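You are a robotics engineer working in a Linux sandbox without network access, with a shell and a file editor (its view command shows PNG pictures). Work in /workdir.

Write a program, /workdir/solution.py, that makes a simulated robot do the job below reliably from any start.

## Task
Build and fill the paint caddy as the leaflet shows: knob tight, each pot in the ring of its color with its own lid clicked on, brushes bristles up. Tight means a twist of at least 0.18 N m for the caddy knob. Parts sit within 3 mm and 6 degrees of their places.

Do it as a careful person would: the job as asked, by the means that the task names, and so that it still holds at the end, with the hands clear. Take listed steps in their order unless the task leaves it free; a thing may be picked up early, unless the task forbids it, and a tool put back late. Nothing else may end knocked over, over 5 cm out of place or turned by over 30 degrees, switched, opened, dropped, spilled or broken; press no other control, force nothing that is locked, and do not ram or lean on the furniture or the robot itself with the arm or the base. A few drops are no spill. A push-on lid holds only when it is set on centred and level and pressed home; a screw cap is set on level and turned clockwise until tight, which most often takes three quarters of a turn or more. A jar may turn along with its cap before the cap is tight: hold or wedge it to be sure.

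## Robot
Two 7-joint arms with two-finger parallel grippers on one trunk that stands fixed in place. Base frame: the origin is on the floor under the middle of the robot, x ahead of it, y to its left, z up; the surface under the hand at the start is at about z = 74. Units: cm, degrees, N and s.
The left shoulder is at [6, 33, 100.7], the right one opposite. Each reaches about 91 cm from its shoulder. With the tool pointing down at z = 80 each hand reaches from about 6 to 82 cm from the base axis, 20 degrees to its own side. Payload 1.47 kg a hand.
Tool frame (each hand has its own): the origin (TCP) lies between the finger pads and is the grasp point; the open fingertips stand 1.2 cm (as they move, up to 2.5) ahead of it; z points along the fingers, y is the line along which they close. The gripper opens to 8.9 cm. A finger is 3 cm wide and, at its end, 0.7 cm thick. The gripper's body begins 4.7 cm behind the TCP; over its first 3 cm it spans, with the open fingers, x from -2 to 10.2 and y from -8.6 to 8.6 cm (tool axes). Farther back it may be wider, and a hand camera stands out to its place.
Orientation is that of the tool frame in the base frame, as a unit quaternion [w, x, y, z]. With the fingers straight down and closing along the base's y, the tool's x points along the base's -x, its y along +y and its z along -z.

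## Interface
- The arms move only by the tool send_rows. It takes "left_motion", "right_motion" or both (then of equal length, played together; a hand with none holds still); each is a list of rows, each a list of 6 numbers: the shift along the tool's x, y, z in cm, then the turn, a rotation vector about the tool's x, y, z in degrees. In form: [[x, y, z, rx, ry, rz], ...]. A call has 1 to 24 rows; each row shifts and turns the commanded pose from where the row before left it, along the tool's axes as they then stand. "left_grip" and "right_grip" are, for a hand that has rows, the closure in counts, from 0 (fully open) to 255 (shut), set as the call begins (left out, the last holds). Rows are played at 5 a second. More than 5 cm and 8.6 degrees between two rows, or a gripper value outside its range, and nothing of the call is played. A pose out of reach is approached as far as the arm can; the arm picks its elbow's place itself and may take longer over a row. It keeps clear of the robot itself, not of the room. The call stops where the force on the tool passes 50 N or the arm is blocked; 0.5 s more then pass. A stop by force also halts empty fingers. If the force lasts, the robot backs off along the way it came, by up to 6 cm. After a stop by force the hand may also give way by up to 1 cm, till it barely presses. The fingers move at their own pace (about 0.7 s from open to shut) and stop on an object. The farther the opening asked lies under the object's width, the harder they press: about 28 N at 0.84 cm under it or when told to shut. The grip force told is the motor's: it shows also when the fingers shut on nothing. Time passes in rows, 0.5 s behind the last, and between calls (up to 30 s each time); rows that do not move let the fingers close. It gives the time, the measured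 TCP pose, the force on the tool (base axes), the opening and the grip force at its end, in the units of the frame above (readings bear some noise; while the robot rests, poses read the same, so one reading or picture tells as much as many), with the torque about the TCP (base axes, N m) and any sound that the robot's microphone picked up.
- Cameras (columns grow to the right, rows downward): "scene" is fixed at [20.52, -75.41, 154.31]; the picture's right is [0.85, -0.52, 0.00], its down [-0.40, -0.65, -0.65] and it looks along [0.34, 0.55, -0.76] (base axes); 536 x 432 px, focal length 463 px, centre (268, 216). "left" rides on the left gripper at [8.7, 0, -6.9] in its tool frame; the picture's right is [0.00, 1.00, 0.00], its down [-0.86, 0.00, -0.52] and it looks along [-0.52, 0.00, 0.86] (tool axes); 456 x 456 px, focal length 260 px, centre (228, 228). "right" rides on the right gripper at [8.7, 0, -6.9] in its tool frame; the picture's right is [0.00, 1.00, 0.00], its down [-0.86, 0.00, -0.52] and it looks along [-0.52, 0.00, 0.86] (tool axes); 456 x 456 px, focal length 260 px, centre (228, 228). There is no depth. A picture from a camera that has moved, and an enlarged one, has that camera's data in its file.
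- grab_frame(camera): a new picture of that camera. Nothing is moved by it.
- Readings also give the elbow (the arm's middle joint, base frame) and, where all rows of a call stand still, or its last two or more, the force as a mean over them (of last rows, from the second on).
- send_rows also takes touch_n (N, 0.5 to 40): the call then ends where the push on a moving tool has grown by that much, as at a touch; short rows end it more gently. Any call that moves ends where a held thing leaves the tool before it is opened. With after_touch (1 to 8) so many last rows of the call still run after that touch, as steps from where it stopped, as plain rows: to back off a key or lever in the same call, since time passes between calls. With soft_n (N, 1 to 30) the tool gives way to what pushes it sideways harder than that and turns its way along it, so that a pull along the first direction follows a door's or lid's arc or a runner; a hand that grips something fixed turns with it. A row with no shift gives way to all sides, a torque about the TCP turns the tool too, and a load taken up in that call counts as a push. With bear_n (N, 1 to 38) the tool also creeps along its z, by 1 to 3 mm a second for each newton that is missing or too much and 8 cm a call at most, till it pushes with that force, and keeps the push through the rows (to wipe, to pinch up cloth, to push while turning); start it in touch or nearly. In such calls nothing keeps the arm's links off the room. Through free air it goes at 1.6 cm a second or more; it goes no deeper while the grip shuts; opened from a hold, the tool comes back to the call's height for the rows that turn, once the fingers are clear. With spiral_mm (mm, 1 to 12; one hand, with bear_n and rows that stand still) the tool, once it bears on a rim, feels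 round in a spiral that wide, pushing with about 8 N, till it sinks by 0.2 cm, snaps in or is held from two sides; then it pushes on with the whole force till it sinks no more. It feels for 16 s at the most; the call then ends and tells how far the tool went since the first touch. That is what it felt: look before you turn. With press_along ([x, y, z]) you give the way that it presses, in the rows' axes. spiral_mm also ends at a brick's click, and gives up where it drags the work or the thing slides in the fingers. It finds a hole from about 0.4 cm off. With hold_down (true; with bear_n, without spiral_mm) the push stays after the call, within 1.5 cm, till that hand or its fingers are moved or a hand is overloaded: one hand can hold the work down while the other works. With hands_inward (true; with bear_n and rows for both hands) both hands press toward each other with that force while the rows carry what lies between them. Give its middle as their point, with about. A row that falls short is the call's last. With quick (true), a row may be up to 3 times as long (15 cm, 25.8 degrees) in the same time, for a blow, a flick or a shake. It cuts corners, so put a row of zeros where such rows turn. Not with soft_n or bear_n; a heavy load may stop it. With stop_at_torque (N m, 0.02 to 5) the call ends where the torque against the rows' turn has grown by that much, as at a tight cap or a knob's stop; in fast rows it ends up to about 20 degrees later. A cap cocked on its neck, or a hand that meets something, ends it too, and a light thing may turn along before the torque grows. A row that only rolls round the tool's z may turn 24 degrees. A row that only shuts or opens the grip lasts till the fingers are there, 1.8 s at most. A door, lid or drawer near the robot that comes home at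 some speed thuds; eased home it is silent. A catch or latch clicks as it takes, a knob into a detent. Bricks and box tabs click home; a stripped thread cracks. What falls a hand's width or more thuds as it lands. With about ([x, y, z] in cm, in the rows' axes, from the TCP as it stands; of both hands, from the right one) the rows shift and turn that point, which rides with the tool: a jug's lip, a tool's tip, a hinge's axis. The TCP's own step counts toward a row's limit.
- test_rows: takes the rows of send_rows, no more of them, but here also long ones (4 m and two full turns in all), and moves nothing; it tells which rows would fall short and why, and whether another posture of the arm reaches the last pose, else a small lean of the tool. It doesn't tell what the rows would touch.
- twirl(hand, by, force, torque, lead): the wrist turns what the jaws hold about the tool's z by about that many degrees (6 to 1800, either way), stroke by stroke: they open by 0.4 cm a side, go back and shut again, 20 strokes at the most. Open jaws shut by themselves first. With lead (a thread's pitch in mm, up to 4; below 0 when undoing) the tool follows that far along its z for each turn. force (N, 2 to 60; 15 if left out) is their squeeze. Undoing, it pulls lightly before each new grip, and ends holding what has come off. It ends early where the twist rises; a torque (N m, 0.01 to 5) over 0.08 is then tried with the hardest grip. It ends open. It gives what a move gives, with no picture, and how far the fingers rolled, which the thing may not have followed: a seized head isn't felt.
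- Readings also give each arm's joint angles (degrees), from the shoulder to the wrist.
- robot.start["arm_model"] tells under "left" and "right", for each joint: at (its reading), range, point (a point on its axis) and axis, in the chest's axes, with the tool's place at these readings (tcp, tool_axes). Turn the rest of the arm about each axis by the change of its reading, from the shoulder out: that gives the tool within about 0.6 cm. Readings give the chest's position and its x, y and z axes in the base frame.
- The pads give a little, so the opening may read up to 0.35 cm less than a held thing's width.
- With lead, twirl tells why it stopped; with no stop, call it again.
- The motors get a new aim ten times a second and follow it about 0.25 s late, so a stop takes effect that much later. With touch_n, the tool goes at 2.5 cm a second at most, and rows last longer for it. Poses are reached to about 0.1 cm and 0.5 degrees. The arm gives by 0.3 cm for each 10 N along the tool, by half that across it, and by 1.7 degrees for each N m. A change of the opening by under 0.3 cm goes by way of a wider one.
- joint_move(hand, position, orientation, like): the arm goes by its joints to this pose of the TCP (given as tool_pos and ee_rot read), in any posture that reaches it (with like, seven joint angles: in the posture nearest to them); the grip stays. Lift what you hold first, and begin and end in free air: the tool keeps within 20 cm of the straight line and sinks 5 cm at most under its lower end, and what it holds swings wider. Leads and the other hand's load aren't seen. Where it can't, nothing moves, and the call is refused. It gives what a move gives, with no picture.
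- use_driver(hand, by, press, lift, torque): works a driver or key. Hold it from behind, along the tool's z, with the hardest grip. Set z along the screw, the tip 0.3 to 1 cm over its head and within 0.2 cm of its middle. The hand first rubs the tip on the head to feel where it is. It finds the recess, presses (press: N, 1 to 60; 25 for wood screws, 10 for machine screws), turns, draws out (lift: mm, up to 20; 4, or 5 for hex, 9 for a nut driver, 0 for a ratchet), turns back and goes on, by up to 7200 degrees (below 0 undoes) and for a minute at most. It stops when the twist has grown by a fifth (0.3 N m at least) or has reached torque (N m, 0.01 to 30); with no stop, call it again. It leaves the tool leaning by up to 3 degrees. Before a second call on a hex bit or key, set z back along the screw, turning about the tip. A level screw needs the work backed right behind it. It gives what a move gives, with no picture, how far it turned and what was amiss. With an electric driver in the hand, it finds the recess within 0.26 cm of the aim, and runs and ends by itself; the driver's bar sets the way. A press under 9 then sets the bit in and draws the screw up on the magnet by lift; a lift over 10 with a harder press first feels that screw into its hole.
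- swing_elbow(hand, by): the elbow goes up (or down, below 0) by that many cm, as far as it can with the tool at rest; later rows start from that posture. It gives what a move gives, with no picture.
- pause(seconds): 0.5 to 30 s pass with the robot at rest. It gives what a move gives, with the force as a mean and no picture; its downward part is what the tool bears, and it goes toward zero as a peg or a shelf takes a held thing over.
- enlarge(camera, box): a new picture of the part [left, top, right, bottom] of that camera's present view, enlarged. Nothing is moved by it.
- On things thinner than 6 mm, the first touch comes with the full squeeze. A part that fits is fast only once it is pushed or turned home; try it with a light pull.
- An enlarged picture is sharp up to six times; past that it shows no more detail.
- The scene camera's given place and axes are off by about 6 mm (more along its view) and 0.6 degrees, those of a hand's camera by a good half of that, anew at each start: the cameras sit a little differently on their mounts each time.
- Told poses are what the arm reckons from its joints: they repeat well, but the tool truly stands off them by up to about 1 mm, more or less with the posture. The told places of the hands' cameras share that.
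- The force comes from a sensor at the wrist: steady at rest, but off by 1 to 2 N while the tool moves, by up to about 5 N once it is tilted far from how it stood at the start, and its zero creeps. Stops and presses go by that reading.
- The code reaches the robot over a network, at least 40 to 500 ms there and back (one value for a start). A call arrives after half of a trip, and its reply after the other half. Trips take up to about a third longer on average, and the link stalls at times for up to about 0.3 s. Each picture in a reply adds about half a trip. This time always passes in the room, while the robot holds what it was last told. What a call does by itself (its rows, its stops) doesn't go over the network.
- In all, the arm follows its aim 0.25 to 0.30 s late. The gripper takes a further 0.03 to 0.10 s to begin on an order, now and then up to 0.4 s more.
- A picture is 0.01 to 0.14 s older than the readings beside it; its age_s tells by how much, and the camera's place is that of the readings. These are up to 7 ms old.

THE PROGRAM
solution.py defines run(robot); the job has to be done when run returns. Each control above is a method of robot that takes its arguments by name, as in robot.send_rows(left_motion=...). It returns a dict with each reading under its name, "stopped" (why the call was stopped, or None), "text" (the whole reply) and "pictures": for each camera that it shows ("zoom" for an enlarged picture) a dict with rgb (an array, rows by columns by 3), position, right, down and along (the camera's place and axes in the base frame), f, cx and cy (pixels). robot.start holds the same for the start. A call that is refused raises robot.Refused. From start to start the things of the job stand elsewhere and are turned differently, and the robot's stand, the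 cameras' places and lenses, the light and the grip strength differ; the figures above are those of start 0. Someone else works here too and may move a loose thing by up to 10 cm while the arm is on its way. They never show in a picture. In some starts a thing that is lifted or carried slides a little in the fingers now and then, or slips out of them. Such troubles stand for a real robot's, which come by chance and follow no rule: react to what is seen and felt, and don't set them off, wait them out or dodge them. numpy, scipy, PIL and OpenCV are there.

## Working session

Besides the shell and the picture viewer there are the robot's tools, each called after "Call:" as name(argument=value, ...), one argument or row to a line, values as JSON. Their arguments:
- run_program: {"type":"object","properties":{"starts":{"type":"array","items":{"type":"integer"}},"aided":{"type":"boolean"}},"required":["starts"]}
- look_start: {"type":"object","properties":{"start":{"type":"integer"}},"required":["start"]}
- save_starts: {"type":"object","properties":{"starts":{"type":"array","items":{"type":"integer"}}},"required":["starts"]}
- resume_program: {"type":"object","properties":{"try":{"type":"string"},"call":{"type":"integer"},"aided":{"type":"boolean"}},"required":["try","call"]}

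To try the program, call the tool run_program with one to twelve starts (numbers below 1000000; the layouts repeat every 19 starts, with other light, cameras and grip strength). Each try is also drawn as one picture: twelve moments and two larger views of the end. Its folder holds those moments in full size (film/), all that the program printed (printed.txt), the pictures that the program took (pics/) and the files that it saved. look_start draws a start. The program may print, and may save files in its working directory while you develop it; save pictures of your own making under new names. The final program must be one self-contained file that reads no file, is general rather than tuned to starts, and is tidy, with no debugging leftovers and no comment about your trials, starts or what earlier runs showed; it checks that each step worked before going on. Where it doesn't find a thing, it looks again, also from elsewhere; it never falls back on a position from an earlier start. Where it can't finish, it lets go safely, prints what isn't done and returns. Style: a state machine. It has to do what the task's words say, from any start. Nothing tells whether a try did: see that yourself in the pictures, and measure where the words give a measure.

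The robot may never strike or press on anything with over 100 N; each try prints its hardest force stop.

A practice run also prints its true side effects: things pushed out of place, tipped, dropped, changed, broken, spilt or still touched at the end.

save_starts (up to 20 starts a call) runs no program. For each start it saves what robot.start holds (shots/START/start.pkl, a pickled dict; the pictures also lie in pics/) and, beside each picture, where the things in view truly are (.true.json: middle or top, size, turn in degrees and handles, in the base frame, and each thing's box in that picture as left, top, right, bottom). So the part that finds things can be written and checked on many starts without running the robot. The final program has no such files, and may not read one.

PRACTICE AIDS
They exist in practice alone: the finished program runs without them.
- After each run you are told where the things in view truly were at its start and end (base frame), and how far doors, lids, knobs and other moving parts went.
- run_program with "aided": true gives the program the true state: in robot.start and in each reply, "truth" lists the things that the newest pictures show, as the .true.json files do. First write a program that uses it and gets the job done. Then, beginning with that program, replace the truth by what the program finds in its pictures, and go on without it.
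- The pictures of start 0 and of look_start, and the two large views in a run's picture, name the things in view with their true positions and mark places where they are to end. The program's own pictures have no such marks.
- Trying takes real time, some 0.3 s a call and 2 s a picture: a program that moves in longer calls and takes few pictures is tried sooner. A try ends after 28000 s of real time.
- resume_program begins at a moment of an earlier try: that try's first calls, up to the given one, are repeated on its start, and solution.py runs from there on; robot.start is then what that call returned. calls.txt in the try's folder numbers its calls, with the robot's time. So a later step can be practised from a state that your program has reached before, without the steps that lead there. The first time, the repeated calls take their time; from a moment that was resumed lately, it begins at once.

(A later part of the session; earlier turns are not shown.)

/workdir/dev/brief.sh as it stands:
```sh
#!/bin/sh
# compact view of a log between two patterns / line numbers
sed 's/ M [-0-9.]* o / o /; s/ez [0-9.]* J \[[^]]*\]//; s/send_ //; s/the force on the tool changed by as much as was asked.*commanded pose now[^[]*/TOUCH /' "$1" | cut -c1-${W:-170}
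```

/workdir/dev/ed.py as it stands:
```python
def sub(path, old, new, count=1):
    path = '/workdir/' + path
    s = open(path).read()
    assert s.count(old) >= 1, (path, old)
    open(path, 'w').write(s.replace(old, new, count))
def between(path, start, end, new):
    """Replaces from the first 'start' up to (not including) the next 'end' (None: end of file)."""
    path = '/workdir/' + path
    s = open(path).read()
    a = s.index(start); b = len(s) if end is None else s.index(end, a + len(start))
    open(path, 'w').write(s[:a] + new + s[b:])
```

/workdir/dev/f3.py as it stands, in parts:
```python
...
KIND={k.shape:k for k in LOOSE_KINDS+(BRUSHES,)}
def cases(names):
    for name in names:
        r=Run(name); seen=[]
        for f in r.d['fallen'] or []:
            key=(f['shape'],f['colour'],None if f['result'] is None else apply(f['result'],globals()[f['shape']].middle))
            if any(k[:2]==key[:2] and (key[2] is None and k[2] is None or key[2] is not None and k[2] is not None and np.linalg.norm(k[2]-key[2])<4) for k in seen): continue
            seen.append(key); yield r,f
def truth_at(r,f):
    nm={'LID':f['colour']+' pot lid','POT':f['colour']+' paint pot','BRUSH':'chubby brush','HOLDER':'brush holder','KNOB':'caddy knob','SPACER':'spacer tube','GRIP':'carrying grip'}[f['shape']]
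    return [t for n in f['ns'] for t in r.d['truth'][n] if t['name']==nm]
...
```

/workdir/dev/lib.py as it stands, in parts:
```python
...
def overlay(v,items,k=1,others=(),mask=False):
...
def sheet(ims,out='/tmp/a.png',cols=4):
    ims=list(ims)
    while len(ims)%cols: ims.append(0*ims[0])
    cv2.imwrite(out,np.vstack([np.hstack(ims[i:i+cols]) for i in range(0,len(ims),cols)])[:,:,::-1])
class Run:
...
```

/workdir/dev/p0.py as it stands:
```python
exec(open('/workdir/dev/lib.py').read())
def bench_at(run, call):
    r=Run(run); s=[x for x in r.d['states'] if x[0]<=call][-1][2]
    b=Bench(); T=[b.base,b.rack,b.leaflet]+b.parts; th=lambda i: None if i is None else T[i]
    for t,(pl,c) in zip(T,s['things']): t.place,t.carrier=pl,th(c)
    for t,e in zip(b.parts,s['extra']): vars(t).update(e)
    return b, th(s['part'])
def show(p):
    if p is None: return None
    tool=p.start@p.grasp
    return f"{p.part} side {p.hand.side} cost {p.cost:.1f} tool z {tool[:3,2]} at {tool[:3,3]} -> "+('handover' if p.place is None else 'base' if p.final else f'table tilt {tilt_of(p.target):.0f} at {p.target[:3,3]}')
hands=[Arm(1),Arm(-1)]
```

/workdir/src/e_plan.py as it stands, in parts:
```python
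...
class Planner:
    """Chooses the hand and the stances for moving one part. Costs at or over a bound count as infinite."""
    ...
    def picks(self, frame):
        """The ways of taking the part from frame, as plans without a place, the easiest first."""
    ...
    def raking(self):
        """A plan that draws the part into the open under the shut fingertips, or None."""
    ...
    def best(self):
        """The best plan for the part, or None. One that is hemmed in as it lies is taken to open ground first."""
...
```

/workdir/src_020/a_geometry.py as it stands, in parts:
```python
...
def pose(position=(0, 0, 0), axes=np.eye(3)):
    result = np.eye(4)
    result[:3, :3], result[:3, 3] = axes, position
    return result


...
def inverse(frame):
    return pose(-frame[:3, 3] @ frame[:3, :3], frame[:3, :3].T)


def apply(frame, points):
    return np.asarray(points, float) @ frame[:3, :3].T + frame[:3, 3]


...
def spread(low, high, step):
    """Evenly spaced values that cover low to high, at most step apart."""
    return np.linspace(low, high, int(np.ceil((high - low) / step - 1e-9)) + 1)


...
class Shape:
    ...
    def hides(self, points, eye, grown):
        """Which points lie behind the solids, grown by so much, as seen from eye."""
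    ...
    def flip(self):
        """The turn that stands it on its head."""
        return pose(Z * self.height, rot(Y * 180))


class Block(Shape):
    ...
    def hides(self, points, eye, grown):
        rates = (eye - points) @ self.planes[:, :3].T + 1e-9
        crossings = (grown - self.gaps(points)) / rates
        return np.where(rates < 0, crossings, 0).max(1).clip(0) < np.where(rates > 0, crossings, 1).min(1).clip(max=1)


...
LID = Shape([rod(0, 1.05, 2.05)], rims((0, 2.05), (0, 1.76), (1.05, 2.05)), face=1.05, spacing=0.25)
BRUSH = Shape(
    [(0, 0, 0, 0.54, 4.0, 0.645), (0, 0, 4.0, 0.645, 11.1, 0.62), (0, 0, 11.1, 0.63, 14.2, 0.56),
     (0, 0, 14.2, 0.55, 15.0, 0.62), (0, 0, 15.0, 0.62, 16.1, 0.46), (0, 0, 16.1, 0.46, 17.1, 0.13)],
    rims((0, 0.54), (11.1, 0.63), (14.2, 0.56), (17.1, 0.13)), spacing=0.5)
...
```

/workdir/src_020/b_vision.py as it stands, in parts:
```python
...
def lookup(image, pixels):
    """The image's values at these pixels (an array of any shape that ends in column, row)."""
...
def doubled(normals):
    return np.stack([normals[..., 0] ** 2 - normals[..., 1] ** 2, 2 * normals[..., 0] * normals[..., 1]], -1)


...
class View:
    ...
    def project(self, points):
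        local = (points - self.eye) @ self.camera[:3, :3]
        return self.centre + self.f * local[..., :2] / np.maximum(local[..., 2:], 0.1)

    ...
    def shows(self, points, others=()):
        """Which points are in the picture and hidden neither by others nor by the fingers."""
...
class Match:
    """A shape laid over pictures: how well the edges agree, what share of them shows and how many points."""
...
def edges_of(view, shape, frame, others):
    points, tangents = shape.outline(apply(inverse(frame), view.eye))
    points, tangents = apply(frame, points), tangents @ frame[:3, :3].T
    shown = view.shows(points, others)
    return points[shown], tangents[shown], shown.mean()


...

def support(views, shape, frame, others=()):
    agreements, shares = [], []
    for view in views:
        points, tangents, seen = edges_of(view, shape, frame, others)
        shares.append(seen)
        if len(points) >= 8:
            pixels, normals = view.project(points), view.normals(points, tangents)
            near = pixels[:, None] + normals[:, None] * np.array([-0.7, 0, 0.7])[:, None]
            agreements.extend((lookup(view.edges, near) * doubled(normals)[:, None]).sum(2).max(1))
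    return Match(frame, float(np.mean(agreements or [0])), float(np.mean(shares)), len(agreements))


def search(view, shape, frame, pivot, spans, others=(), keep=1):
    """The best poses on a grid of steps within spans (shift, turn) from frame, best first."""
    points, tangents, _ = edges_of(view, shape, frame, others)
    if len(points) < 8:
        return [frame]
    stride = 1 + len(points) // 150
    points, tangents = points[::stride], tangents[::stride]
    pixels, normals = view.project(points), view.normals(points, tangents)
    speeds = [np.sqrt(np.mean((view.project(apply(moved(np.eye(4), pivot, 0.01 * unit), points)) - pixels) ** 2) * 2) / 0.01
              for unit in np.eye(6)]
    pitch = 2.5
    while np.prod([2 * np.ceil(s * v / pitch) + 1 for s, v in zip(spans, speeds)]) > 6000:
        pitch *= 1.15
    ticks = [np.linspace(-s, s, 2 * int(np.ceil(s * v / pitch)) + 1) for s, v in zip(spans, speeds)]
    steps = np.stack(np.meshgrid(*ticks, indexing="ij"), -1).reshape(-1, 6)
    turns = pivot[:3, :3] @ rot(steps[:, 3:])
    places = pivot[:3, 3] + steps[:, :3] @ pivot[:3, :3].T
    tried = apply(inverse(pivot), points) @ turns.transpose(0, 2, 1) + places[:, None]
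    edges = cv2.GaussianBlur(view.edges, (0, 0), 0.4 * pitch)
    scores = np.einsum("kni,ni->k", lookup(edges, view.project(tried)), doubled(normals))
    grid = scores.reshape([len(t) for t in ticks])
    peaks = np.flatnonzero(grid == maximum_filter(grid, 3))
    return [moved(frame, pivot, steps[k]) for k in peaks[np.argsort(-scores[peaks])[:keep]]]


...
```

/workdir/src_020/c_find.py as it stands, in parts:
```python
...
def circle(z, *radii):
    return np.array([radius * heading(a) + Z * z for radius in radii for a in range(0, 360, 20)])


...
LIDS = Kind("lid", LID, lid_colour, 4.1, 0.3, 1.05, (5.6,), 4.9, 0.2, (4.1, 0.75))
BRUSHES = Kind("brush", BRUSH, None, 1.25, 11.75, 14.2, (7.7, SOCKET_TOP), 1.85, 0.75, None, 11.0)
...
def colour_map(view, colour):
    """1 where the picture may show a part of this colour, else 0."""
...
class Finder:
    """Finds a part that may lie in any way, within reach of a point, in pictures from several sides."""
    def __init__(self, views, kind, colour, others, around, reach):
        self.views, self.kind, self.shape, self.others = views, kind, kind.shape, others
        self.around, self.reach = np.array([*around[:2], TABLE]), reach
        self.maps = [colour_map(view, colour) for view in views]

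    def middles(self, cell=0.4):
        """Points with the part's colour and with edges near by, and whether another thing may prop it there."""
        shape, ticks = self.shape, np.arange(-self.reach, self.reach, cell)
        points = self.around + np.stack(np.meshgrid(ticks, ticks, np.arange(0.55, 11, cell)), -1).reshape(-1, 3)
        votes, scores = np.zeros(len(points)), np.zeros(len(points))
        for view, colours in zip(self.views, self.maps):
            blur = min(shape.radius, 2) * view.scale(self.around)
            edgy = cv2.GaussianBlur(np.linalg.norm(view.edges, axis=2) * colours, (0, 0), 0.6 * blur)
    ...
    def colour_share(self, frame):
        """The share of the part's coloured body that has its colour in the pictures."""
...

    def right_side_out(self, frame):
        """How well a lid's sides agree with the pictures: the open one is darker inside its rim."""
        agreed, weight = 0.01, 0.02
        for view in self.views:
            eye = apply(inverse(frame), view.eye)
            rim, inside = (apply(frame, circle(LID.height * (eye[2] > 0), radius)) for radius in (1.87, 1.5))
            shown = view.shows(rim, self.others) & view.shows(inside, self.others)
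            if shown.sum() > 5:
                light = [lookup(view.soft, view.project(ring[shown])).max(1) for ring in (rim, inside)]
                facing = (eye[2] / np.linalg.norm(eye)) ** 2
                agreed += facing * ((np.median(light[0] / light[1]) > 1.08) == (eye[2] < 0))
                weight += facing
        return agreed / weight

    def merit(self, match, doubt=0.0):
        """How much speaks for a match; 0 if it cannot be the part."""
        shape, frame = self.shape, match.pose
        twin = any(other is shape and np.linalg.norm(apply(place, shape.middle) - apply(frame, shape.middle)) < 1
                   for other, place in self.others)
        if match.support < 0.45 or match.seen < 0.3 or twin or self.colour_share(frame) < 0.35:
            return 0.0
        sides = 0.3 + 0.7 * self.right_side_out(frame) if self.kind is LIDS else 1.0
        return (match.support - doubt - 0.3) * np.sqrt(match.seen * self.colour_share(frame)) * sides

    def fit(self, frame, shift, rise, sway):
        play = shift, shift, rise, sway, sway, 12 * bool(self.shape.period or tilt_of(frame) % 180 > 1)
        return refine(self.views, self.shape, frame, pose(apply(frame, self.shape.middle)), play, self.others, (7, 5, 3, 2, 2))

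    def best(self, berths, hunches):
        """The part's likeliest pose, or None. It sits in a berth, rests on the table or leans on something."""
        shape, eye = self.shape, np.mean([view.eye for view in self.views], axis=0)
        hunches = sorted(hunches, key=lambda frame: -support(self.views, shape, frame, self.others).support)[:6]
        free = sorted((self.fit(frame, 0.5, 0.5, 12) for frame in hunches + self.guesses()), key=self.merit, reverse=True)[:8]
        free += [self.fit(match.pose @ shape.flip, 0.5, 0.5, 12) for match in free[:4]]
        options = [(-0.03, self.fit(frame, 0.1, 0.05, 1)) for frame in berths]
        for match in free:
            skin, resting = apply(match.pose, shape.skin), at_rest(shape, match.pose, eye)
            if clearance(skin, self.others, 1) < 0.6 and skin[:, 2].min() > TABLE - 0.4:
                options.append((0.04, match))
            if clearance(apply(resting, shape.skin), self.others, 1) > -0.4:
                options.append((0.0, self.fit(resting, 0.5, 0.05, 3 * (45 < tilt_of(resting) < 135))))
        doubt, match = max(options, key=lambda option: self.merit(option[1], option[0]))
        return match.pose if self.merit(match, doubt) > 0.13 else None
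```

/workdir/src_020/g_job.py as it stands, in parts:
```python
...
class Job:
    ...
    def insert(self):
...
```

```bash
cd /workdir && cat > dev/p1.py <<'EOF'
exec(open('/workdir/dev/p0.py').read())
b,part=bench_at(sys.argv[1],int(sys.argv[2])); print(part,part.place is not None and part.pose[:3,3],part.fallen, b.base.pose[:3,3])
P=Planner(b,hands,part); t=time.time(); picks=P.picks(part.pose)
for p in picks[:5]: print('pick',show(p))
print(len(picks),'picks',time.time()-t); print(show(P.best()),time.time()-t); print('rake',show(P.raking()))
EOF
(OMP_NUM_THREADS=1 python3 dev/p1.py 020_start3 358 > /tmp/o1 2>&1 & OMP_NUM_THREADS=1 python3 dev/p1.py 020_start0 415; wait; cat /tmp/o1)
```

```text
yellow lid [ 63.94 -38.56  74.  ] False [60.7  -6.34 74.09]
pick yellow lid side -1 cost 7.4 tool z [ 0.  0. -1.] at [ 63.34 -38.56  76.68] -> handover
pick yellow lid side -1 cost 10.6 tool z [ 0.17  0.   -0.98] at [ 63.38 -38.56  76.9 ] -> handover
2 picks 0.6453039646148682
yellow lid side -1 cost 9.0 tool z [ 0.  0. -1.] at [ 63.34 -38.56  76.68] -> base 2.666572332382202
rake None
brown carrying grip [56.17 -6.36 77.08] True [ 61.47 -12.78  74.07]
pick brown carrying grip side -1 cost 13.9 tool z [-0.18 -0.18 -0.97] at [57.9  -6.15 80.4 ] -> handover
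pick brown carrying grip side 1 cost 14.3 tool z [-0.18 -0.18 -0.97] at [57.9  -6.15 80.4 ] -> handover
2 picks 0.6359148025512695
brown carrying grip side -1 cost 15.2 tool z [-0.18 -0.18 -0.97] at [57.9  -6.15 80.4 ] -> base 2.387108564376831
rake brown carrying grip side -1 cost 10.0 tool z [ 0.  0. -1.] at [57.95 -6.83 82.32] -> table tilt 67 at [57.39  0.54 77.08]
```

```bash
cd /workdir && python3 - <<'EOF'
import sys; sys.path.insert(0,'dev')
from ed import *
between('src/b_vision.py','def support(views','def search(','''def agreement(view, points, tangents):
    """For each point of an edge: up to 1 if the picture has an edge there that runs the same way."""
    pixels, normals = view.project(points), view.normals(points, tangents)
    near = pixels[:, None] + normals[:, None] * np.array([-0.7, 0, 0.7])[:, None]
    return (lookup(view.edges, near) * doubled(normals)[:, None]).sum(2).max(1)


def support(views, shape, frame, others=()):
    agreements, shares = [], []
    for view in views:
        points, tangents, seen = edges_of(view, shape, frame, others)
        shares.append(seen)
        if len(points) >= 8:
            agreements.extend(agreement(view, points, tangents))
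    return Match(frame, float(np.mean(agreements or [0])), float(np.mean(shares)), len(agreements))


''')
sub('src/c_find.py','''        self.maps = [colour_map(view, colour) for view in views]
''','''        self.maps = [colour_map(view, colour) for view in views]
        self.backdrops = [self.backdrop(view) for view in views]

    def backdrop(self, view):
        """The points on the edges of the other things, and how clearly each one shows."""
        edges = [edges_of(view, *other, [rest for rest in self.others if rest is not other])[:2] for other in self.others]
        points, tangents = (np.vstack(column) for column in zip(*edges))
        return points, agreement(view, points, tangents) if len(points) else np.zeros(0)
''')
sub('src/c_find.py','''    def right_side_out(''','''    def seen_through(self, frame):
        """How clearly the edges of other things show where the part would hide them."""
        back = inverse(frame)
        values = np.concatenate([clearness[self.shape.hides(apply(back, points), apply(back, view.eye), -0.2)]
                                 for view, (points, clearness) in zip(self.views, self.backdrops)])
        return values.sum() / max(len(values), 40)

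    def right_side_out(''')
EOF
cat > dev/f4.py <<'EOF'
exec(open('/workdir/dev/f3.py').read().split("if __name__")[0])
for name in sys.argv[1:]:
  r=Run(name); out=[]; seen=[]
  for f in r.d['fallen'] or []:
    if f['result'] is None: continue
    shape=globals()[f['shape']]; m=apply(f['result'],shape.middle)
    if any(k[0]==len(f['ns']) and np.linalg.norm(k[1]-m)<.3 for k in seen): continue
    seen.append((len(f['ns']),m))
    views=[r.view(n) for n in f['ns']]
    F=Finder(views,KIND[shape],f['colour'],[(globals()[a],b) for a,b in f['others']],f['around'],f.get('reach',16))
    T=truth_at(r,f); t=min(T,key=lambda t:np.linalg.norm(t['centre']-m),default=None)
    err=-1 if t is None else np.linalg.norm(t['centre']-m); st=F.seen_through(f['result'])
    if st>.2 or err>.7: print(name,f['ns'][0],len(f['ns']),f['shape'],m.round(1),'through %.2f'%st,'err %.1f'%err,flush=True)
    else: out.append(round(float(st),2))
  print(name,'rest',len(out),max(out,default=0))
EOF
(OMP_NUM_THREADS=1 python3 dev/f4.py 019_start0 019_start3 019_start4 019_start5 > /tmp/o1 2>&1 & OMP_NUM_THREADS=1 python3 dev/f4.py 020_start0 020_start3 020_start4 020_start5; wait; cat /tmp/o1)
```

```text
020_start0 rest 6 0.09
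020_start3 248 6 HOLDER [50.1 -6.7 75.9] through 0.25 err 0.1
020_start3 343 3 GRIP [57.9 -6.8 77.9] through 0.22 err 0.1
020_start3 343 6 GRIP [57.9 -6.8 77.9] through 0.24 err 0.1
020_start3 rest 11 0.2
020_start4 263 3 LID [64.3  3.  79.4] through 0.25 err 0.2
020_start4 263 6 LID [64.3  3.1 79.5] through 0.21 err 0.1
020_start4 441 3 LID [60.9  9.4 79. ] through 0.94 err -1.0
020_start4 464 3 LID [61.2  9.2 79.2] through 0.93 err -1.0
020_start4 464 6 LID [60.5  9.4 79.4] through 0.76 err -1.0
020_start4 508 3 LID [60.5  9.4 79.4] through 0.94 err -1.0
020_start4 688 3 LID [57.1 -5.2 77. ] through 0.59 err 0.1
020_start4 688 6 LID [57.2 -5.2 77. ] through 0.54 err 0.1
020_start4 rest 2 0.0
020_start5 420 3 BRUSH [69.9 18.2 74.6] through 0.00 err 3.0
020_start5 420 6 BRUSH [70.  18.5 74.6] through 0.00 err 2.7
020_start5 rest 12 0.19
019_start0 rest 0 0
019_start3 rest 8 0.07
019_start4 416 3 POT [54.1 -0.9 78.8] through 0.22 err 0.2
019_start4 rest 13 0.18
019_start5 rest 16 0.11
```

```bash
cd /workdir && cat > dev/f5.py <<'EOF'
exec(open('/workdir/dev/f3.py').read().split("if __name__")[0])
ims=[]
for a in sys.argv[1:]:
    name,n=a.split(':'); r=Run(name)
    f=[f for f in r.d['fallen'] if f['ns'][0]==int(n)][-1]; print(truth_at(r,f)[-4:])
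    for n in f['ns'][-3:]: ims.append(overlay(r.view(n),[(globals()[f['shape']],f['result'])] if f['result'] is not None else [],1,[(globals()[a],b) for a,b in f['others']]))
sheet(ims,cols=3)
EOF
python3 dev/f5.py 020_start4:688 020_start5:420 | cut -c1-700
```

```text
[{'name': 'orange pot lid', 'centre': [57.2, -5.3, 77.0], 'size': [4.1, 4.1, 1.2], 'yaw': 67.0, 'tilt': 161, 'foot_top_z': [75.5, 78.5]}, {'name': 'orange pot lid', 'centre': [57.2, -5.3, 77.0], 'size': [4.1, 4.1, 1.2], 'yaw': 67.0, 'tilt': 161, 'foot_top_z': [75.5, 78.5]}, {'name': 'orange pot lid', 'centre': [57.2, -5.3, 77.0], 'size': [4.1, 4.1, 1.2], 'yaw': 67.0, 'tilt': 161, 'foot_top_z': [75.5, 78.5]}, {'name': 'orange pot lid', 'centre': [57.2, -5.3, 77.0], 'size': [4.1, 4.1, 1.2], 'yaw': 67.0, 'tilt': 161, 'foot_top_z': [75.5, 78.5]}]
[{'name': 'chubby brush', 'centre': [64.7, -1.4, 84.3], 'size': [1.3, 1.3, 17.1], 'yaw': 64.0, 'tilt': 0, 'foot_top_z': [75.8, 92.9]}, {'name': 'chubby brush', 'centre': [71.1, 21.0, 74.6], 'size': [1.3, 1.3, 17.1], 'yaw': 154.0, 'tilt': 90, 'foot_top_z': [73.8, 75.4]}, {'name': 'chubby brush', 'centre': [65.7, -29.1, 83.1], 'size': [1.3, 1.3, 17.1], 'yaw': -128.0, 'tilt': 0, 'foot_top_z': [74.6, 91.7]}, {'name': 'chubby brush', 'centre': [65.9, -34.6, 83.1], 'size': [1.3, 1.3, 17.1], 'yaw': -58.0, 'tilt': 0, 'foot_top_z': [74.6, 91.7]}]
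```

View /tmp/a.png

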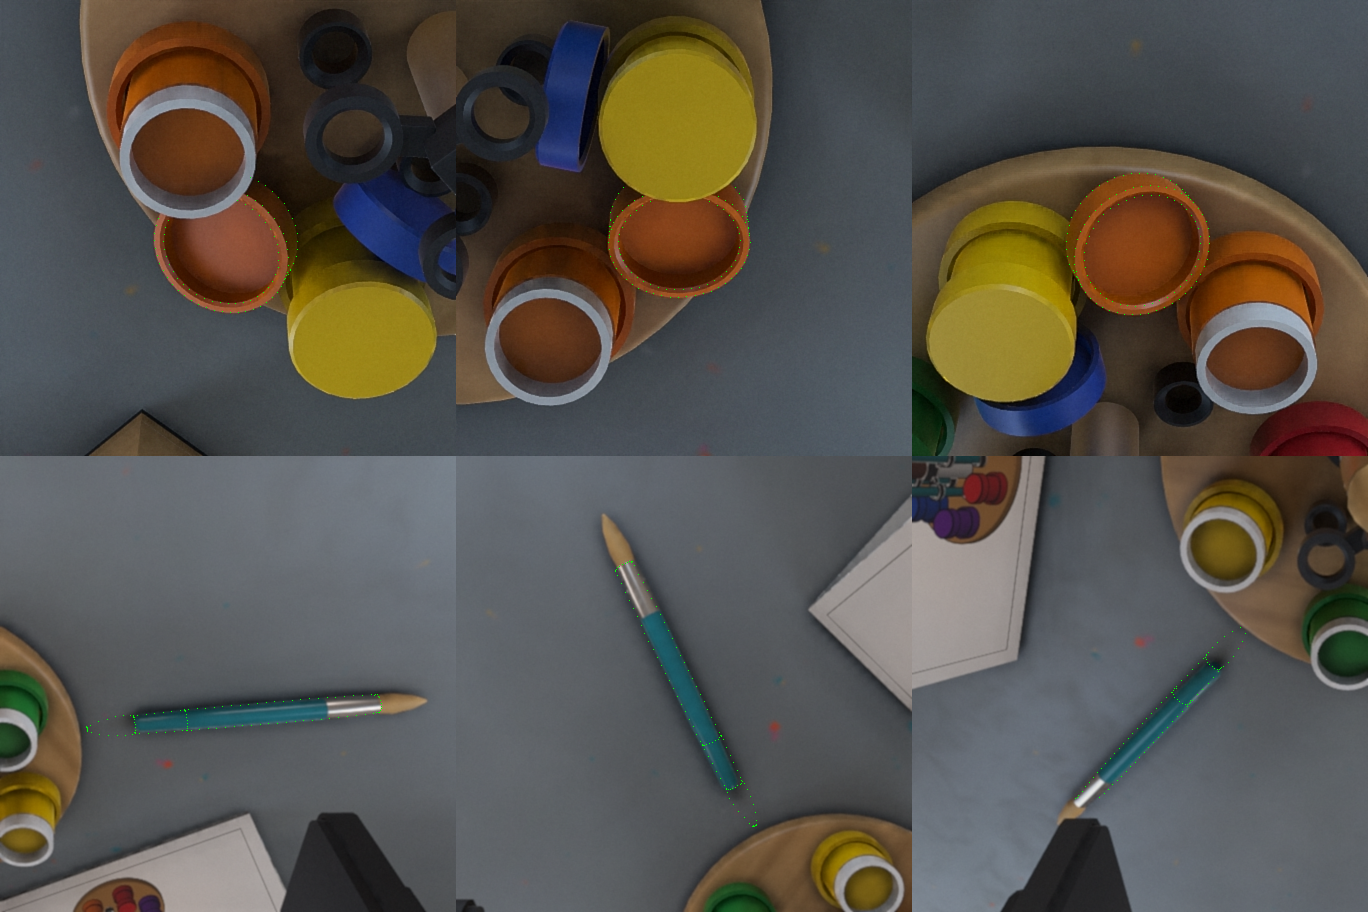

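```bash
cd /workdir && W=190 sh dev/brief.sh runs/020_start4/log.txt | sed -n 372,490p | grep -v "swing\|grip': 0}" | cut -c1-175 | head -80
```

```text
 515.7       fallen [263, 266, 270] (array([64.3 ,  3.05, 79.43]), 0, np.float64(0.6)) cpu 3.6
 544.9       fallen [263, 266, 270, 274, 276, 279] (array([64.28,  3.05, 79.53]), 1, np.float64(0.56)) cpu 4.4
 544.9   found green lid ('middle', array([64.28,  3.05, 79.53]), 'axis', array([ 0.01, -0.  ,  1.  ]), 'fallen', np.True_, 'carrier', False) cpu 8.9
 544.9   truth {'name': 'green pot lid', 'centre': [64.3, 3.0, 79.6], 'size': [4.1, 4.1, 1.2], 'yaw': -119.0, 'tilt': 0, 'foot_top_z': [79.0, 80.2]}
 544.9 CHOOSE green lid
 544.9   plan green lid left cost 4.7 lean 0 at [64.28  3.05 79.  ] tilt 1 yaw -29 -> (-22, 0) base cpu 1.7
 544.9 APPROACH green lid
 557.4    #280 r 24  p [43.97, -46.14, 100.89] F [-0.5, 0.4, 0.1] o 8.88   
 559.2    #281 r 5  p [44.06, -46.17, 107.91] F [-0.2, 0.3, 0.2] o 8.88   
 566.1    #283 l 24 {'left_grip': 109} p [62.35, 7.72, 93.64] F [-0.3, -0.5, -0.6] o 5.08   
 568.8    #284 l 9 {'left_grip': 109} p [64.48, 3.2, 85.26] F [-0.3, -0.1, -0.3] o 5.08   
 568.8       fit LID pic#285 s0.74 v1.00 at [64.27  2.91 79.01] shift [-0.01 -0.14  0.01] turn [ 0.08 -0.03 -0.01] tilt 0.5
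 568.8 GRASP green lid
 570.9    #286 l 3  p [64.4, 2.96, 83.41] F [-0.2, -0.3, -0.4] o 5.08   
 570.9       fit LID pic#287 s0.76 v1.00 at [64.28  2.91 79.  ] shift [ 0.01 -0.01 -0.01] turn [-0.26 -0.33  2.43] tilt 0.2
 572.9    #288 l 3  p [64.4, 2.97, 83.44] F [-0.6, -0.3, -0.3] o 5.08   
 575.0    #289 l 3 {'touch_n': 5} p [64.41, 3.08, 81.52] F [-0.3, -0.1, -0.3] o 5.08   
 576.2    #290 l 1 {'left_grip': 255} p [64.38, 3.09, 81.5] F [-0.5, -0.1, -0.5] o 4.08   
 576.2 LIFT green lid
 577.7    #291 l 3  p [64.42, 3.05, 84.01] F [-0.4, -0.3, -0.5] o 4.08   
 577.7       hold: pic#292 s 0.81/0.81/0.81/0.81 origin in tool [ 0.04 -0.    2.65] change [ 0.04 -0.   -0.03] turn [-0.04  0.    0.  ] True
 580.6    #293 l 7  p [64.41, 3.08, 86.58] F [-0.1, -0.3, -0.4] o 4.08   
 580.6   INJECT moving at [64.3   2.99 86.68]
 582.0    #294 l 3 {'left_grip': 117} p [64.33, 3.03, 84.57] F [-0.4, -0.3, -0.5] o 4.8   
 583.5    #295 l 1 {'left_grip': 255} p [64.34, 3.03, 84.6] F [-0.4, -0.3, -0.6] o 0.0   
 583.5 TROUBLE injected drop | [-0.5, 0.6, 0.1] | right_mean force: [-0.5, 0.49, 0.17] | right_moment: [-0.1, -0.07, -0.01] | right_opening: 8.88 | right_gripper_force: 0.1 | 
 583.5   scene pic 296
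 583.5   truth {'name': 'green pot lid', 'centre': [64.3, 3.0, 79.6], 'size': [4.1, 4.1, 1.2], 'yaw': -109.0, 'tilt': 0, 'foot_top_z': [79.0, 80.2]}
 583.5 RECOVER green lid
 585.4    #297 l 3  p [64.34, 3.03, 84.6] F [-0.5, -0.4, -0.7] o 0.0   
 587.7    #298 l 7  p [64.38, 3.03, 97.38] F [-0.3, -0.3, -0.5] o 0.0   
 587.7 CHOOSE green lid
 587.7 SEARCH green lid
 609.4       fallen [301, 304, 307] (array([64.34,  2.89, 79.4 ]), 0, np.float64(0.56)) cpu 4.1
 639.0       fallen [301, 304, 307, 311, 314, 316] (array([64.33,  2.91, 79.44]), 0, np.float64(0.52)) cpu 5.1
 639.0   found green lid ('middle', array([64.33,  2.91, 79.44]), 'axis', array([ 0., -0.,  1.]), 'fallen', np.True_, 'carrier', False) cpu 10.2
 639.0   truth {'name': 'green pot lid', 'centre': [64.3, 3.0, 79.6], 'size': [4.1, 4.1, 1.2], 'yaw': -109.0, 'tilt': 0, 'foot_top_z': [79.0, 80.2]}
 639.0 CHOOSE green lid
 639.0   plan green lid left cost 4.6 lean 0 at [64.33  2.91 78.92] tilt 0 yaw 25 -> (23, 0) base cpu 1.9
 639.0 APPROACH green lid
 651.2    #317 l 18 {'left_grip': 109} p [64.37, 3.0, 85.21] F [-0.8, -0.4, -0.5] o 5.08   
 651.2       fit LID pic#318 s0.76 v1.00 at [64.25  2.93 78.94] shift [-0.09  0.02  0.02] turn [-0.18  0.25  0.01] tilt 0.4
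 651.2 GRASP green lid
 653.3    #319 l 3  p [64.42, 3.09, 83.36] F [-0.6, -0.4, -0.8] o 5.08   
 653.3       fit LID pic#320 s0.73 v1.00 at [64.3   2.95 78.99] shift [0.05 0.02 0.05] turn [-0.18 -0.28 -4.79] tilt 0.2
 655.3    #321 l 3  p [64.41, 3.09, 83.39] F [-0.8, -0.6, -0.7] o 5.08   
 657.3    #322 l 3 {'touch_n': 5} p [64.46, 3.13, 81.51] F [-0.6, -0.4, -0.7] o 5.08   
 659.1    #323 l 1 {'left_grip': 255} p [64.46, 3.12, 81.55] F [-0.6, -0.5, -0.4] o 4.08   
 659.1 LIFT green lid
 660.6    #324 l 3  p [64.47, 3.11, 84.08] F [-0.7, -0.5, -0.8] o 4.08   
 660.6       hold: pic#325 s 0.82/0.82/0.82/0.82 origin in tool [-0.05  0.    2.69] change [-0.05  0.    0.01] turn [ 0.02  0.   -0.  ] True
 660.6 CARRY green lid
 663.8    #326 l 8  p [64.46, 3.1, 84.65] F [-0.5, -0.4, -0.6] o 4.08   
 663.8 ALIGN green lid
 663.8       hold: pic#327 s 0.75/0.75/0.75/0.75/0.75 origin in tool [-0.05  0.    2.69] change [0. 0. 0.] turn [-0. -0.  0.] True
 663.8       fit BASE pic#328 s0.83 v0.38 at [56.99  2.89 73.93] shift [-0.02 -0.03 -0.07] turn [-0.03  0.   -0.05] tilt 0.0
 666.5    #329 l 3  p [64.48, 3.04, 83.0] F [-0.6, -0.5, -0.5] o 4.08   
 666.5       hold: pic#330 s 0.78/0.77/0.78/0.78/0.78 origin in tool [-0.05  0.    2.69] change [ 0. -0.  0.] turn [ 0. -0.  0.] True
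 666.5       fit BASE pic#331 s0.83 v0.40 at [56.98  2.91 73.91] shift [-0.01  0.02 -0.09] turn [-0.03 -0.   -0.01] tilt 0.0
 666.5 INSERT green lid
 669.1    #332 l 3  p [64.45, 3.12, 83.01] F [-0.7, -0.6, -0.6] o 4.08   
 673.4    #333 l 17 {'touch_n': 11} p [64.49, 3.03, 81.43] F [-2.3, 0.5, 7.8] o 4.08   ['heard: snap']
 673.4 RELEASE green lid
 675.1    #334 l 1 {'left_grip': 109} p [64.47, 3.05, 81.43] F [-0.7, -0.4, -0.5] o 5.08   
 676.5    #335 l 3  p [64.44, 3.05, 83.4] F [-0.4, -0.7, -0.7] o 5.08   
 678.0    #336 l 3  p [64.51, 3.12, 84.11] F [-0.8, -0.8, -0.5] o 5.08   
 678.0 CHECK green lid
 678.0       fit BASE pic#337 s0.82 v0.48 at [56.99  2.92 73.94] shift [ 0.02  0.02 -0.06] turn [-0.04  0.01 -0.01] tilt 0.0
 678.0       fit LID pic#338 s0.75 v1.00 at [64.37  2.91 78.87] shift [ 0.06 -0.05  0.04] turn [-0.09  0.08 -0.  ] tilt 0.1
 678.0 CHOOSE green lid
 678.0   plan yellow lid right cost 2.3 lean -10 at [ 45.28 -29.04  74.  ] tilt 0 yaw -15 -> (90, 0) base cpu 0.6
 678.0 APPROACH yellow lid
 685.4    #339 l 24  p [44.0, 46.13, 88.71] F [-0.6, -0.6, -0.7] o 5.08   
 688.3    #340 l 10  p [44.1, 46.09, 107.99] F [-0.5, -0.4, -0.3] o 5.08   
 694.7    #342 r 22 {'right_grip': 92} p [45.12, -29.12, 85.38] F [-0.6, -0.2, 0.1] o 5.68   
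 695.9       fit LID pic#344 s0.97 v1.00 at [ 45.4  -28.85  74.  ] shift [-0.34  0.17  0.  ] turn [0. 0. 0.] tilt 0.0
 695.9 GRASP yellow lid
 698.3    #345 r 5  p [45.34, -29.0, 78.59] F [-0.7, -0.1, 0.1] o 5.68   
 698.3       fit LID pic#346 s0.97 v1.00 at [ 45.4  -28.82  74.01] shift [0.   0.02 0.01] turn [0. 0. 0.] tilt 0.0
 700.3    #347 r 3  p [45.43, -28.86, 78.7] F [-0.8, 0.1, 0.1] o 5.68   
```

```bash
cd /workdir && W=170 sh dev/brief.sh runs/020_start5/log.txt | sed -n 655,692p | grep -v "swing\|grip': 0}"; echo ------; W=170 sh dev/brief.sh runs/019_start5/log.txt | sed -n 232,262p | grep -v "swing\|grip': 0}"
```

```text
1042.0 APPROACH teal brush
1055.2    #460 l 20 {'left_grip': 190} p [71.59, 22.09, 85.8] F [2.0, -0.2, 0.9] o 2.28   
1055.2       fit BRUSH pic#461 s0.88 v0.80 at [67.33 13.45 74.56] shift [ 0.03  0.03 -0.09] turn [ 0.44 -0.21 -0.07] tilt 89.0
1055.2 GRASP teal brush
1057.5    #462 l 5  p [71.68, 21.94, 79.58] F [1.9, -0.5, 0.8] o 2.28   
1057.5       fit BRUSH pic#463 s0.77 v1.00 at [67.35 13.49 74.57] shift [ 0.02  0.04 -0.07] turn [-0.03  0.03  0.07] tilt 89.0
1059.4    #464 l 3  p [71.66, 22.13, 79.58] F [1.9, -0.5, 0.9] o 2.28   
1061.6    #465 l 3 {'touch_n': 5} p [71.62, 21.96, 77.15] F [2.2, -0.6, 0.9] o 2.28   
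1062.8    #466 l 1 {'left_grip': 255} p [71.62, 21.96, 77.16] F [2.2, -0.8, 1.0] o 1.24   
1062.8 LIFT teal brush
1064.6    #467 l 5  p [71.7, 22.02, 84.73] F [2.0, -0.5, 0.8] o 1.24   
1064.6       hold: pic#468 s 0.62/0.67/0.68/0.61 origin in tool [-7.02 -0.01  7.01] change [ 0.07 -0.01  0.08] turn [ 0.01 -0.18 -0.01] True
1071.4    #469 l 24  p [67.22, 10.63, 93.55] F [1.3, -0.7, 1.7] o 1.2   
1074.0    #470 l 9  p [65.52, 6.38, 93.51] F [3.1, -1.4, 1.3] o 1.2   
1074.0   INJECT moving at [65.38  6.38 93.56]
1075.7    #471 l 4 {'left_grip': 199} p [65.25, 5.85, 93.79] F [3.6, -1.0, 1.1] o 1.92   
1077.3    #472 l 1 {'left_grip': 255} p [65.24, 5.85, 93.79] F [3.6, -1.1, 1.2] o 1.2   
1077.3 TROUBLE injected drop | 0.3, -0.2, -0.7] | right_mean force: [-0.27, -0.16, -0.76] | right_moment: [0.0, -0.04, -0.03] | right_opening: 8.88 | right_gripper_force:
1077.3   scene pic 473
1077.3   truth {'name': 'brush holder', 'centre': [62.2, 0.8, 82.0], 'size': [6.8, 6.8, 1.8], 'yaw': -85.0, 'tilt': 3, 'foot_top_z': [80.8, 83.1]}
1077.3   truth {'name': 'chubby brush', 'centre': [64.7, -1.4, 84.3], 'size': [1.3, 1.3, 17.1], 'yaw': 64.0, 'tilt': 0, 'foot_top_z': [75.8, 92.9]}
1077.3   truth {'name': 'chubby brush', 'centre': [65.3, 6.4, 89.8], 'size': [1.3, 1.3, 17.1], 'yaw': -30.0, 'tilt': 16, 'foot_top_z': [81.3, 98.2]}
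1077.3   truth {'name': 'chubby brush', 'centre': [65.7, -29.1, 83.1], 'size': [1.3, 1.3, 17.1], 'yaw': -128.0, 'tilt': 0, 'foot_top_z': [74.6, 91.7]}
1077.3   truth {'name': 'chubby brush', 'centre': [65.9, -34.6, 83.1], 'size': [1.3, 1.3, 17.1], 'yaw': -58.0, 'tilt': 0, 'foot_top_z': [74.6, 91.7]}
1077.3 RECOVER teal brush
1079.1    #474 l 3  p [65.24, 5.85, 93.79] F [3.7, -1.2, 1.1] o 1.2   
1079.1 CARRY teal brush
1086.8    #476 l 24  p [43.73, 8.81, 93.7] F [1.5, 0.1, 0.3] o 0.0   ['heard: thud']
1087.8    #477 l 15  p [43.75, 8.81, 93.71] F [1.5, 0.1, 0.5] o 0.0  stopped in row 1 (left hand): the held thing left the tool; the commanded pose is now the measured on
1087.8 TROUBLE the left hand did not get where it was sent (stopped in row 1 (left hand): the held thing left the tool; the commanded pose is now the measured one) | g: 8
1087.8   scene pic 478
1087.8   truth {'name': 'brush holder', 'centre': [62.2, 0.7, 81.9], 'size': [6.8, 6.8, 1.8], 'yaw': -83.0, 'tilt': 0, 'foot_top_z': [81.0, 82.8]}
1087.8   truth {'name': 'chubby brush', 'centre': [64.7, -1.4, 84.3], 'size': [1.3, 1.3, 17.1], 'yaw': 64.0, 'tilt': 0, 'foot_top_z': [75.8, 92.9]}
1087.8   truth {'name': 'chubby brush', 'centre': [46.8, 15.9, 74.6], 'size': [1.3, 1.3, 17.1], 'yaw': 94.0, 'tilt': 90, 'foot_top_z': [73.9, 75.4]}
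1087.8   truth {'name': 'chubby brush', 'centre': [65.7, -29.1, 83.1], 'size': [1.3, 1.3, 17.1], 'yaw': -128.0, 'tilt': 0, 'foot_top_z': [74.6, 91.7]}
1087.8   truth {'name': 'chubby brush', 'centre': [65.9, -34.6, 83.1], 'size': [1.3, 1.3, 17.1], 'yaw': -58.0, 'tilt': 0, 'foot_top_z': [74.6, 91.7]}
1087.8 RECOVER teal brush
------
 450.6       fallen [179, 183, 186, 190, 193, 195] (array([50.98, -1.01, 76.08]), 103, np.float32(0.34)) cpu 8.1
 450.6   found teal brush ('middle', array([50.98, -1.01, 76.32]), 'axis', array([-0.9 , -0.38, -0.22]), 'fallen', True, 'carrier', False) cpu 16.7
 450.6   truth {'name': 'brush holder', 'centre': [62.2, 0.8, 81.9], 'size': [6.8, 6.8, 1.8], 'yaw': -88.0, 'tilt': 0, 'foot_top_z': [81.0, 82.8]}
 450.6   truth {'name': 'chubby brush', 'centre': [51.1, -1.1, 76.1], 'size': [1.3, 1.3, 17.1], 'yaw': 93.0, 'tilt': 103, 'foot_top_z': [73.3, 78.8]}
 450.6   truth {'name': 'chubby brush', 'centre': [65.5, -23.6, 83.1], 'size': [1.3, 1.3, 17.1], 'yaw': 162.0, 'tilt': 0, 'foot_top_z': [74.6, 91.7]}
 450.6   truth {'name': 'chubby brush', 'centre': [65.7, -29.1, 83.1], 'size': [1.3, 1.3, 17.1], 'yaw': -128.0, 'tilt': 0, 'foot_top_z': [74.6, 91.7]}
 450.6   truth {'name': 'chubby brush', 'centre': [65.9, -34.6, 83.1], 'size': [1.3, 1.3, 17.1], 'yaw': -58.0, 'tilt': 0, 'foot_top_z': [74.6, 91.7]}
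 450.6 CHOOSE teal brush
 450.6   plan teal brush left cost 2.8 lean 60 at [58.66  2.24 78.19] tilt 103 yaw 23 -> (-93, 0) base cpu 0.5
 450.6 APPROACH teal brush
 465.5    #196 l 24 {'left_grip': 190} p [49.97, 1.53, 89.29] F [0.0, 0.8, -1.0] o 2.28   
 470.7    #197 l 22 {'left_grip': 190} p [47.01, -2.81, 85.75] F [-1.0, 0.5, 0.3] o 2.28   
 471.9       fit BRUSH pic#199 s0.88 v0.83 at [58.45  2.08 78.07] shift [-0.21 -0.15 -0.11] turn [-0.23  0.54 -0.15] tilt 102.0
 471.9 GRASP teal brush
 474.1    #200 l 4  p [46.8, -2.85, 82.6] F [-0.8, 0.6, 0.5] o 2.28   
 474.1       fit BRUSH pic#201 s0.78 v1.00 at [58.48  2.11 77.99] shift [ 0.03  0.03 -0.03] turn [-0.03  0.06 -0.12] tilt 102.0
 476.1    #202 l 3  p [46.82, -2.85, 82.55] F [-1.0, 0.5, 0.7] o 2.28   
 479.1    #203 l 4 {'touch_n': 5} p [46.84, -2.84, 77.69] F [-1.0, 0.3, 0.6] o 2.28   
 480.3    #204 l 1 {'left_grip': 255} p [46.82, -2.82, 77.68] F [-1.1, 0.4, 0.4] o 1.28   
 480.3 LIFT teal brush
 482.5    #205 l 5  p [46.88, -2.83, 85.27] F [-1.0, 0.5, 0.5] o 0.0  stopped in row 5 (left hand): the held thing left the tool; the commanded pose is now the measured o
 482.5 TROUBLE the left hand did not get where it was sent (stopped in row 5 (left hand): the held thing left the tool; the commanded pose is now the measured one) | g: 8
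 482.5   scene pic 206
 482.5   truth {'name': 'brush holder', 'centre': [62.2, 0.8, 81.9], 'size': [6.8, 6.8, 1.8], 'yaw': -88.0, 'tilt': 0, 'foot_top_z': [81.0, 82.8]}
 482.5   truth {'name': 'chubby brush', 'centre': [51.0, -1.3, 76.1], 'size': [1.3, 1.3, 17.1], 'yaw': 93.0, 'tilt': 103, 'foot_top_z': [73.4, 78.8]}
 482.5   truth {'name': 'chubby brush', 'centre': [65.5, -23.6, 83.1], 'size': [1.3, 1.3, 17.1], 'yaw': 162.0, 'tilt': 0, 'foot_top_z': [74.6, 91.7]}
```

```bash
cd /workdir && python3 - <<'EOF'
import sys; sys.path.insert(0,'dev')
from ed import *
P='src/c_find.py'
between(P,'    def merit(self, match','    def fit(self','''    def merit(self, match, doubt=0.0):
        """How much speaks for a match; 0 if it cannot be the part."""
        shape, frame = self.shape, match.pose
        twin = any(other is shape and np.linalg.norm(apply(place, shape.middle) - apply(frame, shape.middle)) < 1
                   for other, place in self.others)
        share = 0.0 if match.support < 0.45 or match.seen < 0.3 or twin else self.colour_share(frame)
        if share < 0.35:
            return 0.0
        sides = 0.3 + 0.7 * self.right_side_out(frame) if self.kind is LIDS else 1.0
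        solid = min(1.0, 1.3 - 1.2 * self.seen_through(frame))
        return (match.support - doubt - 0.3) * np.sqrt(match.seen * share) * sides * solid

    def slid(self, frame):
        """The pose, shifted along its axis to where the part's colour shows best."""
        steps = sorted(spread(-self.shape.height / 4, self.shape.height / 4, 0.6), key=abs)
        return max((frame @ pose(Z * step) for step in (0, *steps)), key=lambda slid: round(self.colour_share(slid), 1))

''')
sub(P,'''        free += [self.fit(match.pose @ shape.flip, 0.5, 0.5, 12) for match in free[:4]]
''','''        free += [self.fit(self.slid(match.pose @ shape.flip), 0.5, 0.5, 12) for match in free[:4]]
''')
EOF
(OMP_NUM_THREADS=1 python3 dev/f3.py 019_start4 019_start5 020_start0 > /tmp/o1 2>&1 & OMP_NUM_THREADS=1 python3 dev/f3.py  020_start5 020_start3 020_start4 | cut -c1-150; wait; cat /tmp/o1 | cut -c1-150)
```

```text
020_start5 317 BRUSH 7s  [67.74 -8.34 76.32] tilt 105 s0.80 v0.50 m0.28 | err [0.24 0.06 0.12] 104
020_start5 420 BRUSH 7s  [71.1  20.88 74.64] tilt 91 s0.62 v0.61 m0.22 | err [ 0.   -0.12  0.04] 90
020_start5 483 BRUSH 5s  [46.71 16.38 74.64] tilt 90 s0.72 v0.70 m0.34 | err [0.01 0.08 0.04] 90
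020_start5 554 BRUSH 6s  [59.86  2.91 84.41] tilt 0 s0.73 v0.72 m0.30 | err [0.06 0.11 0.11] 0
020_start5 583 BRUSH 6s  [60.22 -1.63 84.41] tilt 0 s0.70 v0.76 m0.27 | err [0.12 0.07 0.11] 0
020_start3 71 SPACER 7s  [ 61.51 -12.79  78.46] tilt 0 s0.94 v0.83 m0.49 | err [0.11 0.01 0.06] 0
020_start3 115 HOLDER 14s  [29.76  6.68 74.88] tilt 0 s0.83 v0.56 m0.38 | err [-0.04 -0.12 -0.02] 0
020_start3 157 HOLDER 15s  [47.68 -5.39 74.9 ] tilt 180 s0.74 v0.70 m0.36 | err [-0.02  0.11 -0.  ] 180
020_start3 207 HOLDER 10s  [43.03 -0.08 74.86] tilt 0 s0.78 v1.00 m0.47 | err [-0.07 -0.08 -0.04] 0
020_start3 310 GRIP 6s  [63.82 -7.13 78.06] tilt 56 s0.90 v0.75 m0.51 | err [0.12 0.07 0.06] 126
020_start3 343 GRIP 6s  [57.94 -6.84 77.87] tilt 67 s0.87 v0.93 m0.55 | err [0.04 0.06 0.07] 66
020_start4 263 LID 3s  [64.3   3.05 79.43] tilt 0 s0.90 v1.00 m0.60 | err [-0.    0.05 -0.17] 0
020_start4 360 LID 5s  [ 57.26 -16.02  74.57] tilt 180 s0.97 v1.00 m0.67 | err [-0.04  0.08 -0.03] 180
020_start4 441 LID 3s  None []
020_start4 441 LID 3s  None []
020_start4 688 LID 6s  [57.28 -5.28 76.2 ] tilt 32 s0.89 v0.78 m0.46 | err [ 0.08  0.02 -0.8 ] 161
019_start4 82 POT 2s  None [([45.1, 52.1, 75.8], 90), ([45.1, 52.1, 75.8], 90), ([45.1, 52.1, 75.8], 90)]
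019_start4 92 POT 4s  [45.06 52.04 75.77] tilt 90 s0.84 v0.77 m0.47 | err [-0.04 -0.06 -0.03] 90
019_start4 131 POT 4s  [ 33.97 -11.93  75.89] tilt 0 s0.96 v1.00 m0.51 | err [-0.03  0.07 -0.01] 0
019_start4 163 POT 4s  [26.09 -6.85 75.92] tilt 0 s0.97 v1.00 m0.57 | err [-0.01  0.05  0.02] 0
019_start4 221 POT 5s  [70.43  0.26 75.81] tilt 90 s0.82 v1.00 m0.52 | err [ 0.03 -0.14  0.01] 90
019_start4 256 POT 4s  [ 34.15 -17.77  75.81] tilt 89 s0.83 v1.00 m0.53 | err [-0.05  0.03  0.01] 90
019_start4 295 POT 4s  [ 34.03 -11.92  75.91] tilt 0 s0.98 v1.00 m0.53 | err [0.03 0.08 0.01] 0
019_start4 362 POT 4s  [57.1  12.14 77.66] tilt 0 s0.95 v1.00 m0.49 | err [-0.   -0.16 -0.04] 0
019_start4 416 POT 9s  [54.06 -0.89 78.79] tilt 7 s0.96 v1.00 m0.52 | err [ 0.06 -0.19 -0.11] 6
019_start5 140 BRUSH 7s  [53.75 -8.12 76.07] tilt 103 s0.76 v0.56 m0.30 | err [0.05 0.08 0.07] 102
019_start5 179 BRUSH 7s  [50.99 -0.96 76.16] tilt 103 s0.79 v0.60 m0.34 | err [-0.11  0.14  0.06] 103
019_start5 270 BRUSH 7s  [ 63.9  -12.66  74.64] tilt 90 s0.60 v0.99 m0.23 | err [0.1  0.14 0.04] 90
019_start5 303 BRUSH 7s  [ 56.58 -11.93  74.63] tilt 90 s0.60 v1.00 m0.26 | err [0.08 0.07 0.03] 90
019_start5 358 BRUSH 8s  [ 73.93 -19.66  74.65] tilt 90 s0.61 v1.00 m0.29 | err [0.23 0.14 0.05] 90
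019_start5 393 BRUSH 5s  [43.1  26.74 74.65] tilt 91 s0.68 v1.00 m0.38 | err [-0.1   0.04  0.05] 90
019_start5 426 BRUSH 5s  [54.48 20.93 74.63] tilt 90 s0.65 v1.00 m0.35 | err [-0.02  0.03  0.03] 90
020_start0 158 LID 3s  [ 53.69 -17.97  74.5 ] tilt 180 s0.93 v1.00 m0.63 | err [-0.11  0.13 -0.1 ] 180
020_start0 245 LID 4s  [ 64.02 -38.59  74.52] tilt 0 s0.95 v0.32 m0.36 | err [ 0.02  0.11 -0.08] 0
020_start0 285 LID 3s  [ 48.65 -27.74  74.5 ] tilt 180 s0.96 v1.00 m0.65 | err [-0.15  0.06 -0.1 ] 180
```

```bash
cd /workdir && cat > dev/f6.py <<'EOF'
exec(open('/workdir/dev/f3.py').read().split("if __name__")[0])
for r,f in cases(sys.argv[1:]):
    if f['shape']!='BRUSH' or f['result'] is None: continue
    views=[r.view(n) for n in f['ns']]
    F=Finder(views,BRUSHES,f['colour'],[(globals()[a],b) for a,b in f['others']],f['around'],f.get('reach',16))
    out=[]
    for fr in [f['result']]+[f['result']@BRUSH.flip@pose(Z*s) for s in (0,2.9,6.1)]:
        m=F.fit(fr,.5,.5,12); out.append('s%.2f c%.2f m%.2f'%(m.support,F.colour_share(m.pose),F.merit(m)))
    print(r.name,f['ns'][0],' | '.join(out))
EOF
OMP_NUM_THREADS=1 python3 dev/f6.py 019_start5 020_start5; cat > /tmp/q.py <<'EOF'
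exec(open('/workdir/dev/f3.py').read().split("if __name__")[0])
r=Run('020_start4'); f=[f for f in r.d['fallen'] if f['ns'][0]==688][-1]
views=[r.view(n) for n in f['ns']]
F=Finder(views,LIDS,f['colour'],[(globals()[a],b) for a,b in f['others']],f['around'],3); back=inverse(f['result']); ims=[]
for v,(p,c) in zip(views,F.backdrops):
    h=LID.hides(apply(back,p),apply(back,v.eye),-.2); im=v.rgb.copy()
    for u,k in zip(v.project(p[h]),c[h]): cv2.circle(im,tuple(u.round().astype(int).tolist()),1,(0,255,0) if k>.5 else (0,0,255),-1)
    ims.append(im)
sheet(ims,cols=3)
EOF
python3 /tmp/q.py
```

```text
019_start5 140 s0.76 c0.77 m0.30 | s0.55 c0.81 m0.19 | s0.44 c0.81 m0.00 | s0.44 c0.76 m0.00
019_start5 179 s0.79 c0.79 m0.34 | s0.64 c0.56 m0.21 | s0.57 c0.69 m0.19 | s0.51 c0.76 m0.16
019_start5 270 s0.61 c0.56 m0.23 | s0.46 c0.29 m0.00 | s0.37 c0.44 m0.00 | s0.44 c0.55 m0.00
019_start5 303 s0.60 c0.74 m0.26 | s0.49 c0.40 m0.12 | s0.43 c0.64 m0.00 | s0.42 c0.74 m0.00
019_start5 358 s0.61 c0.86 m0.29 | s0.51 c0.38 m0.13 | s0.44 c0.67 m0.00 | s0.52 c0.87 m0.20
019_start5 393 s0.68 c0.96 m0.38 | s0.51 c0.47 m0.15 | s0.39 c0.76 m0.00 | s0.45 c0.97 m0.00
019_start5 426 s0.65 c0.98 m0.34 | s0.48 c0.43 m0.12 | s0.42 c0.74 m0.00 | s0.45 c0.97 m0.00
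020_start5 317 s0.79 c0.61 m0.27 | s0.64 c0.34 m0.00 | s0.66 c0.50 m0.17 | s0.50 c0.61 m0.06
020_start5 420 s0.57 c0.57 m0.16 | s0.43 c0.78 m0.00 | s0.61 c0.82 m0.22 | s0.53 c0.56 m0.11
020_start5 483 s0.71 c0.94 m0.33 | s0.59 c0.54 m0.19 | s0.41 c0.78 m0.00 | s0.40 c0.93 m0.00
020_start5 554 s0.73 c0.65 m0.29 | s0.59 c0.21 m0.00 | s0.74 c0.38 m0.19 | s0.65 c0.55 m0.16
020_start5 583 s0.69 c0.57 m0.26 | s0.60 c0.20 m0.00 | s0.74 c0.34 m0.00 | s0.65 c0.50 m0.16
```

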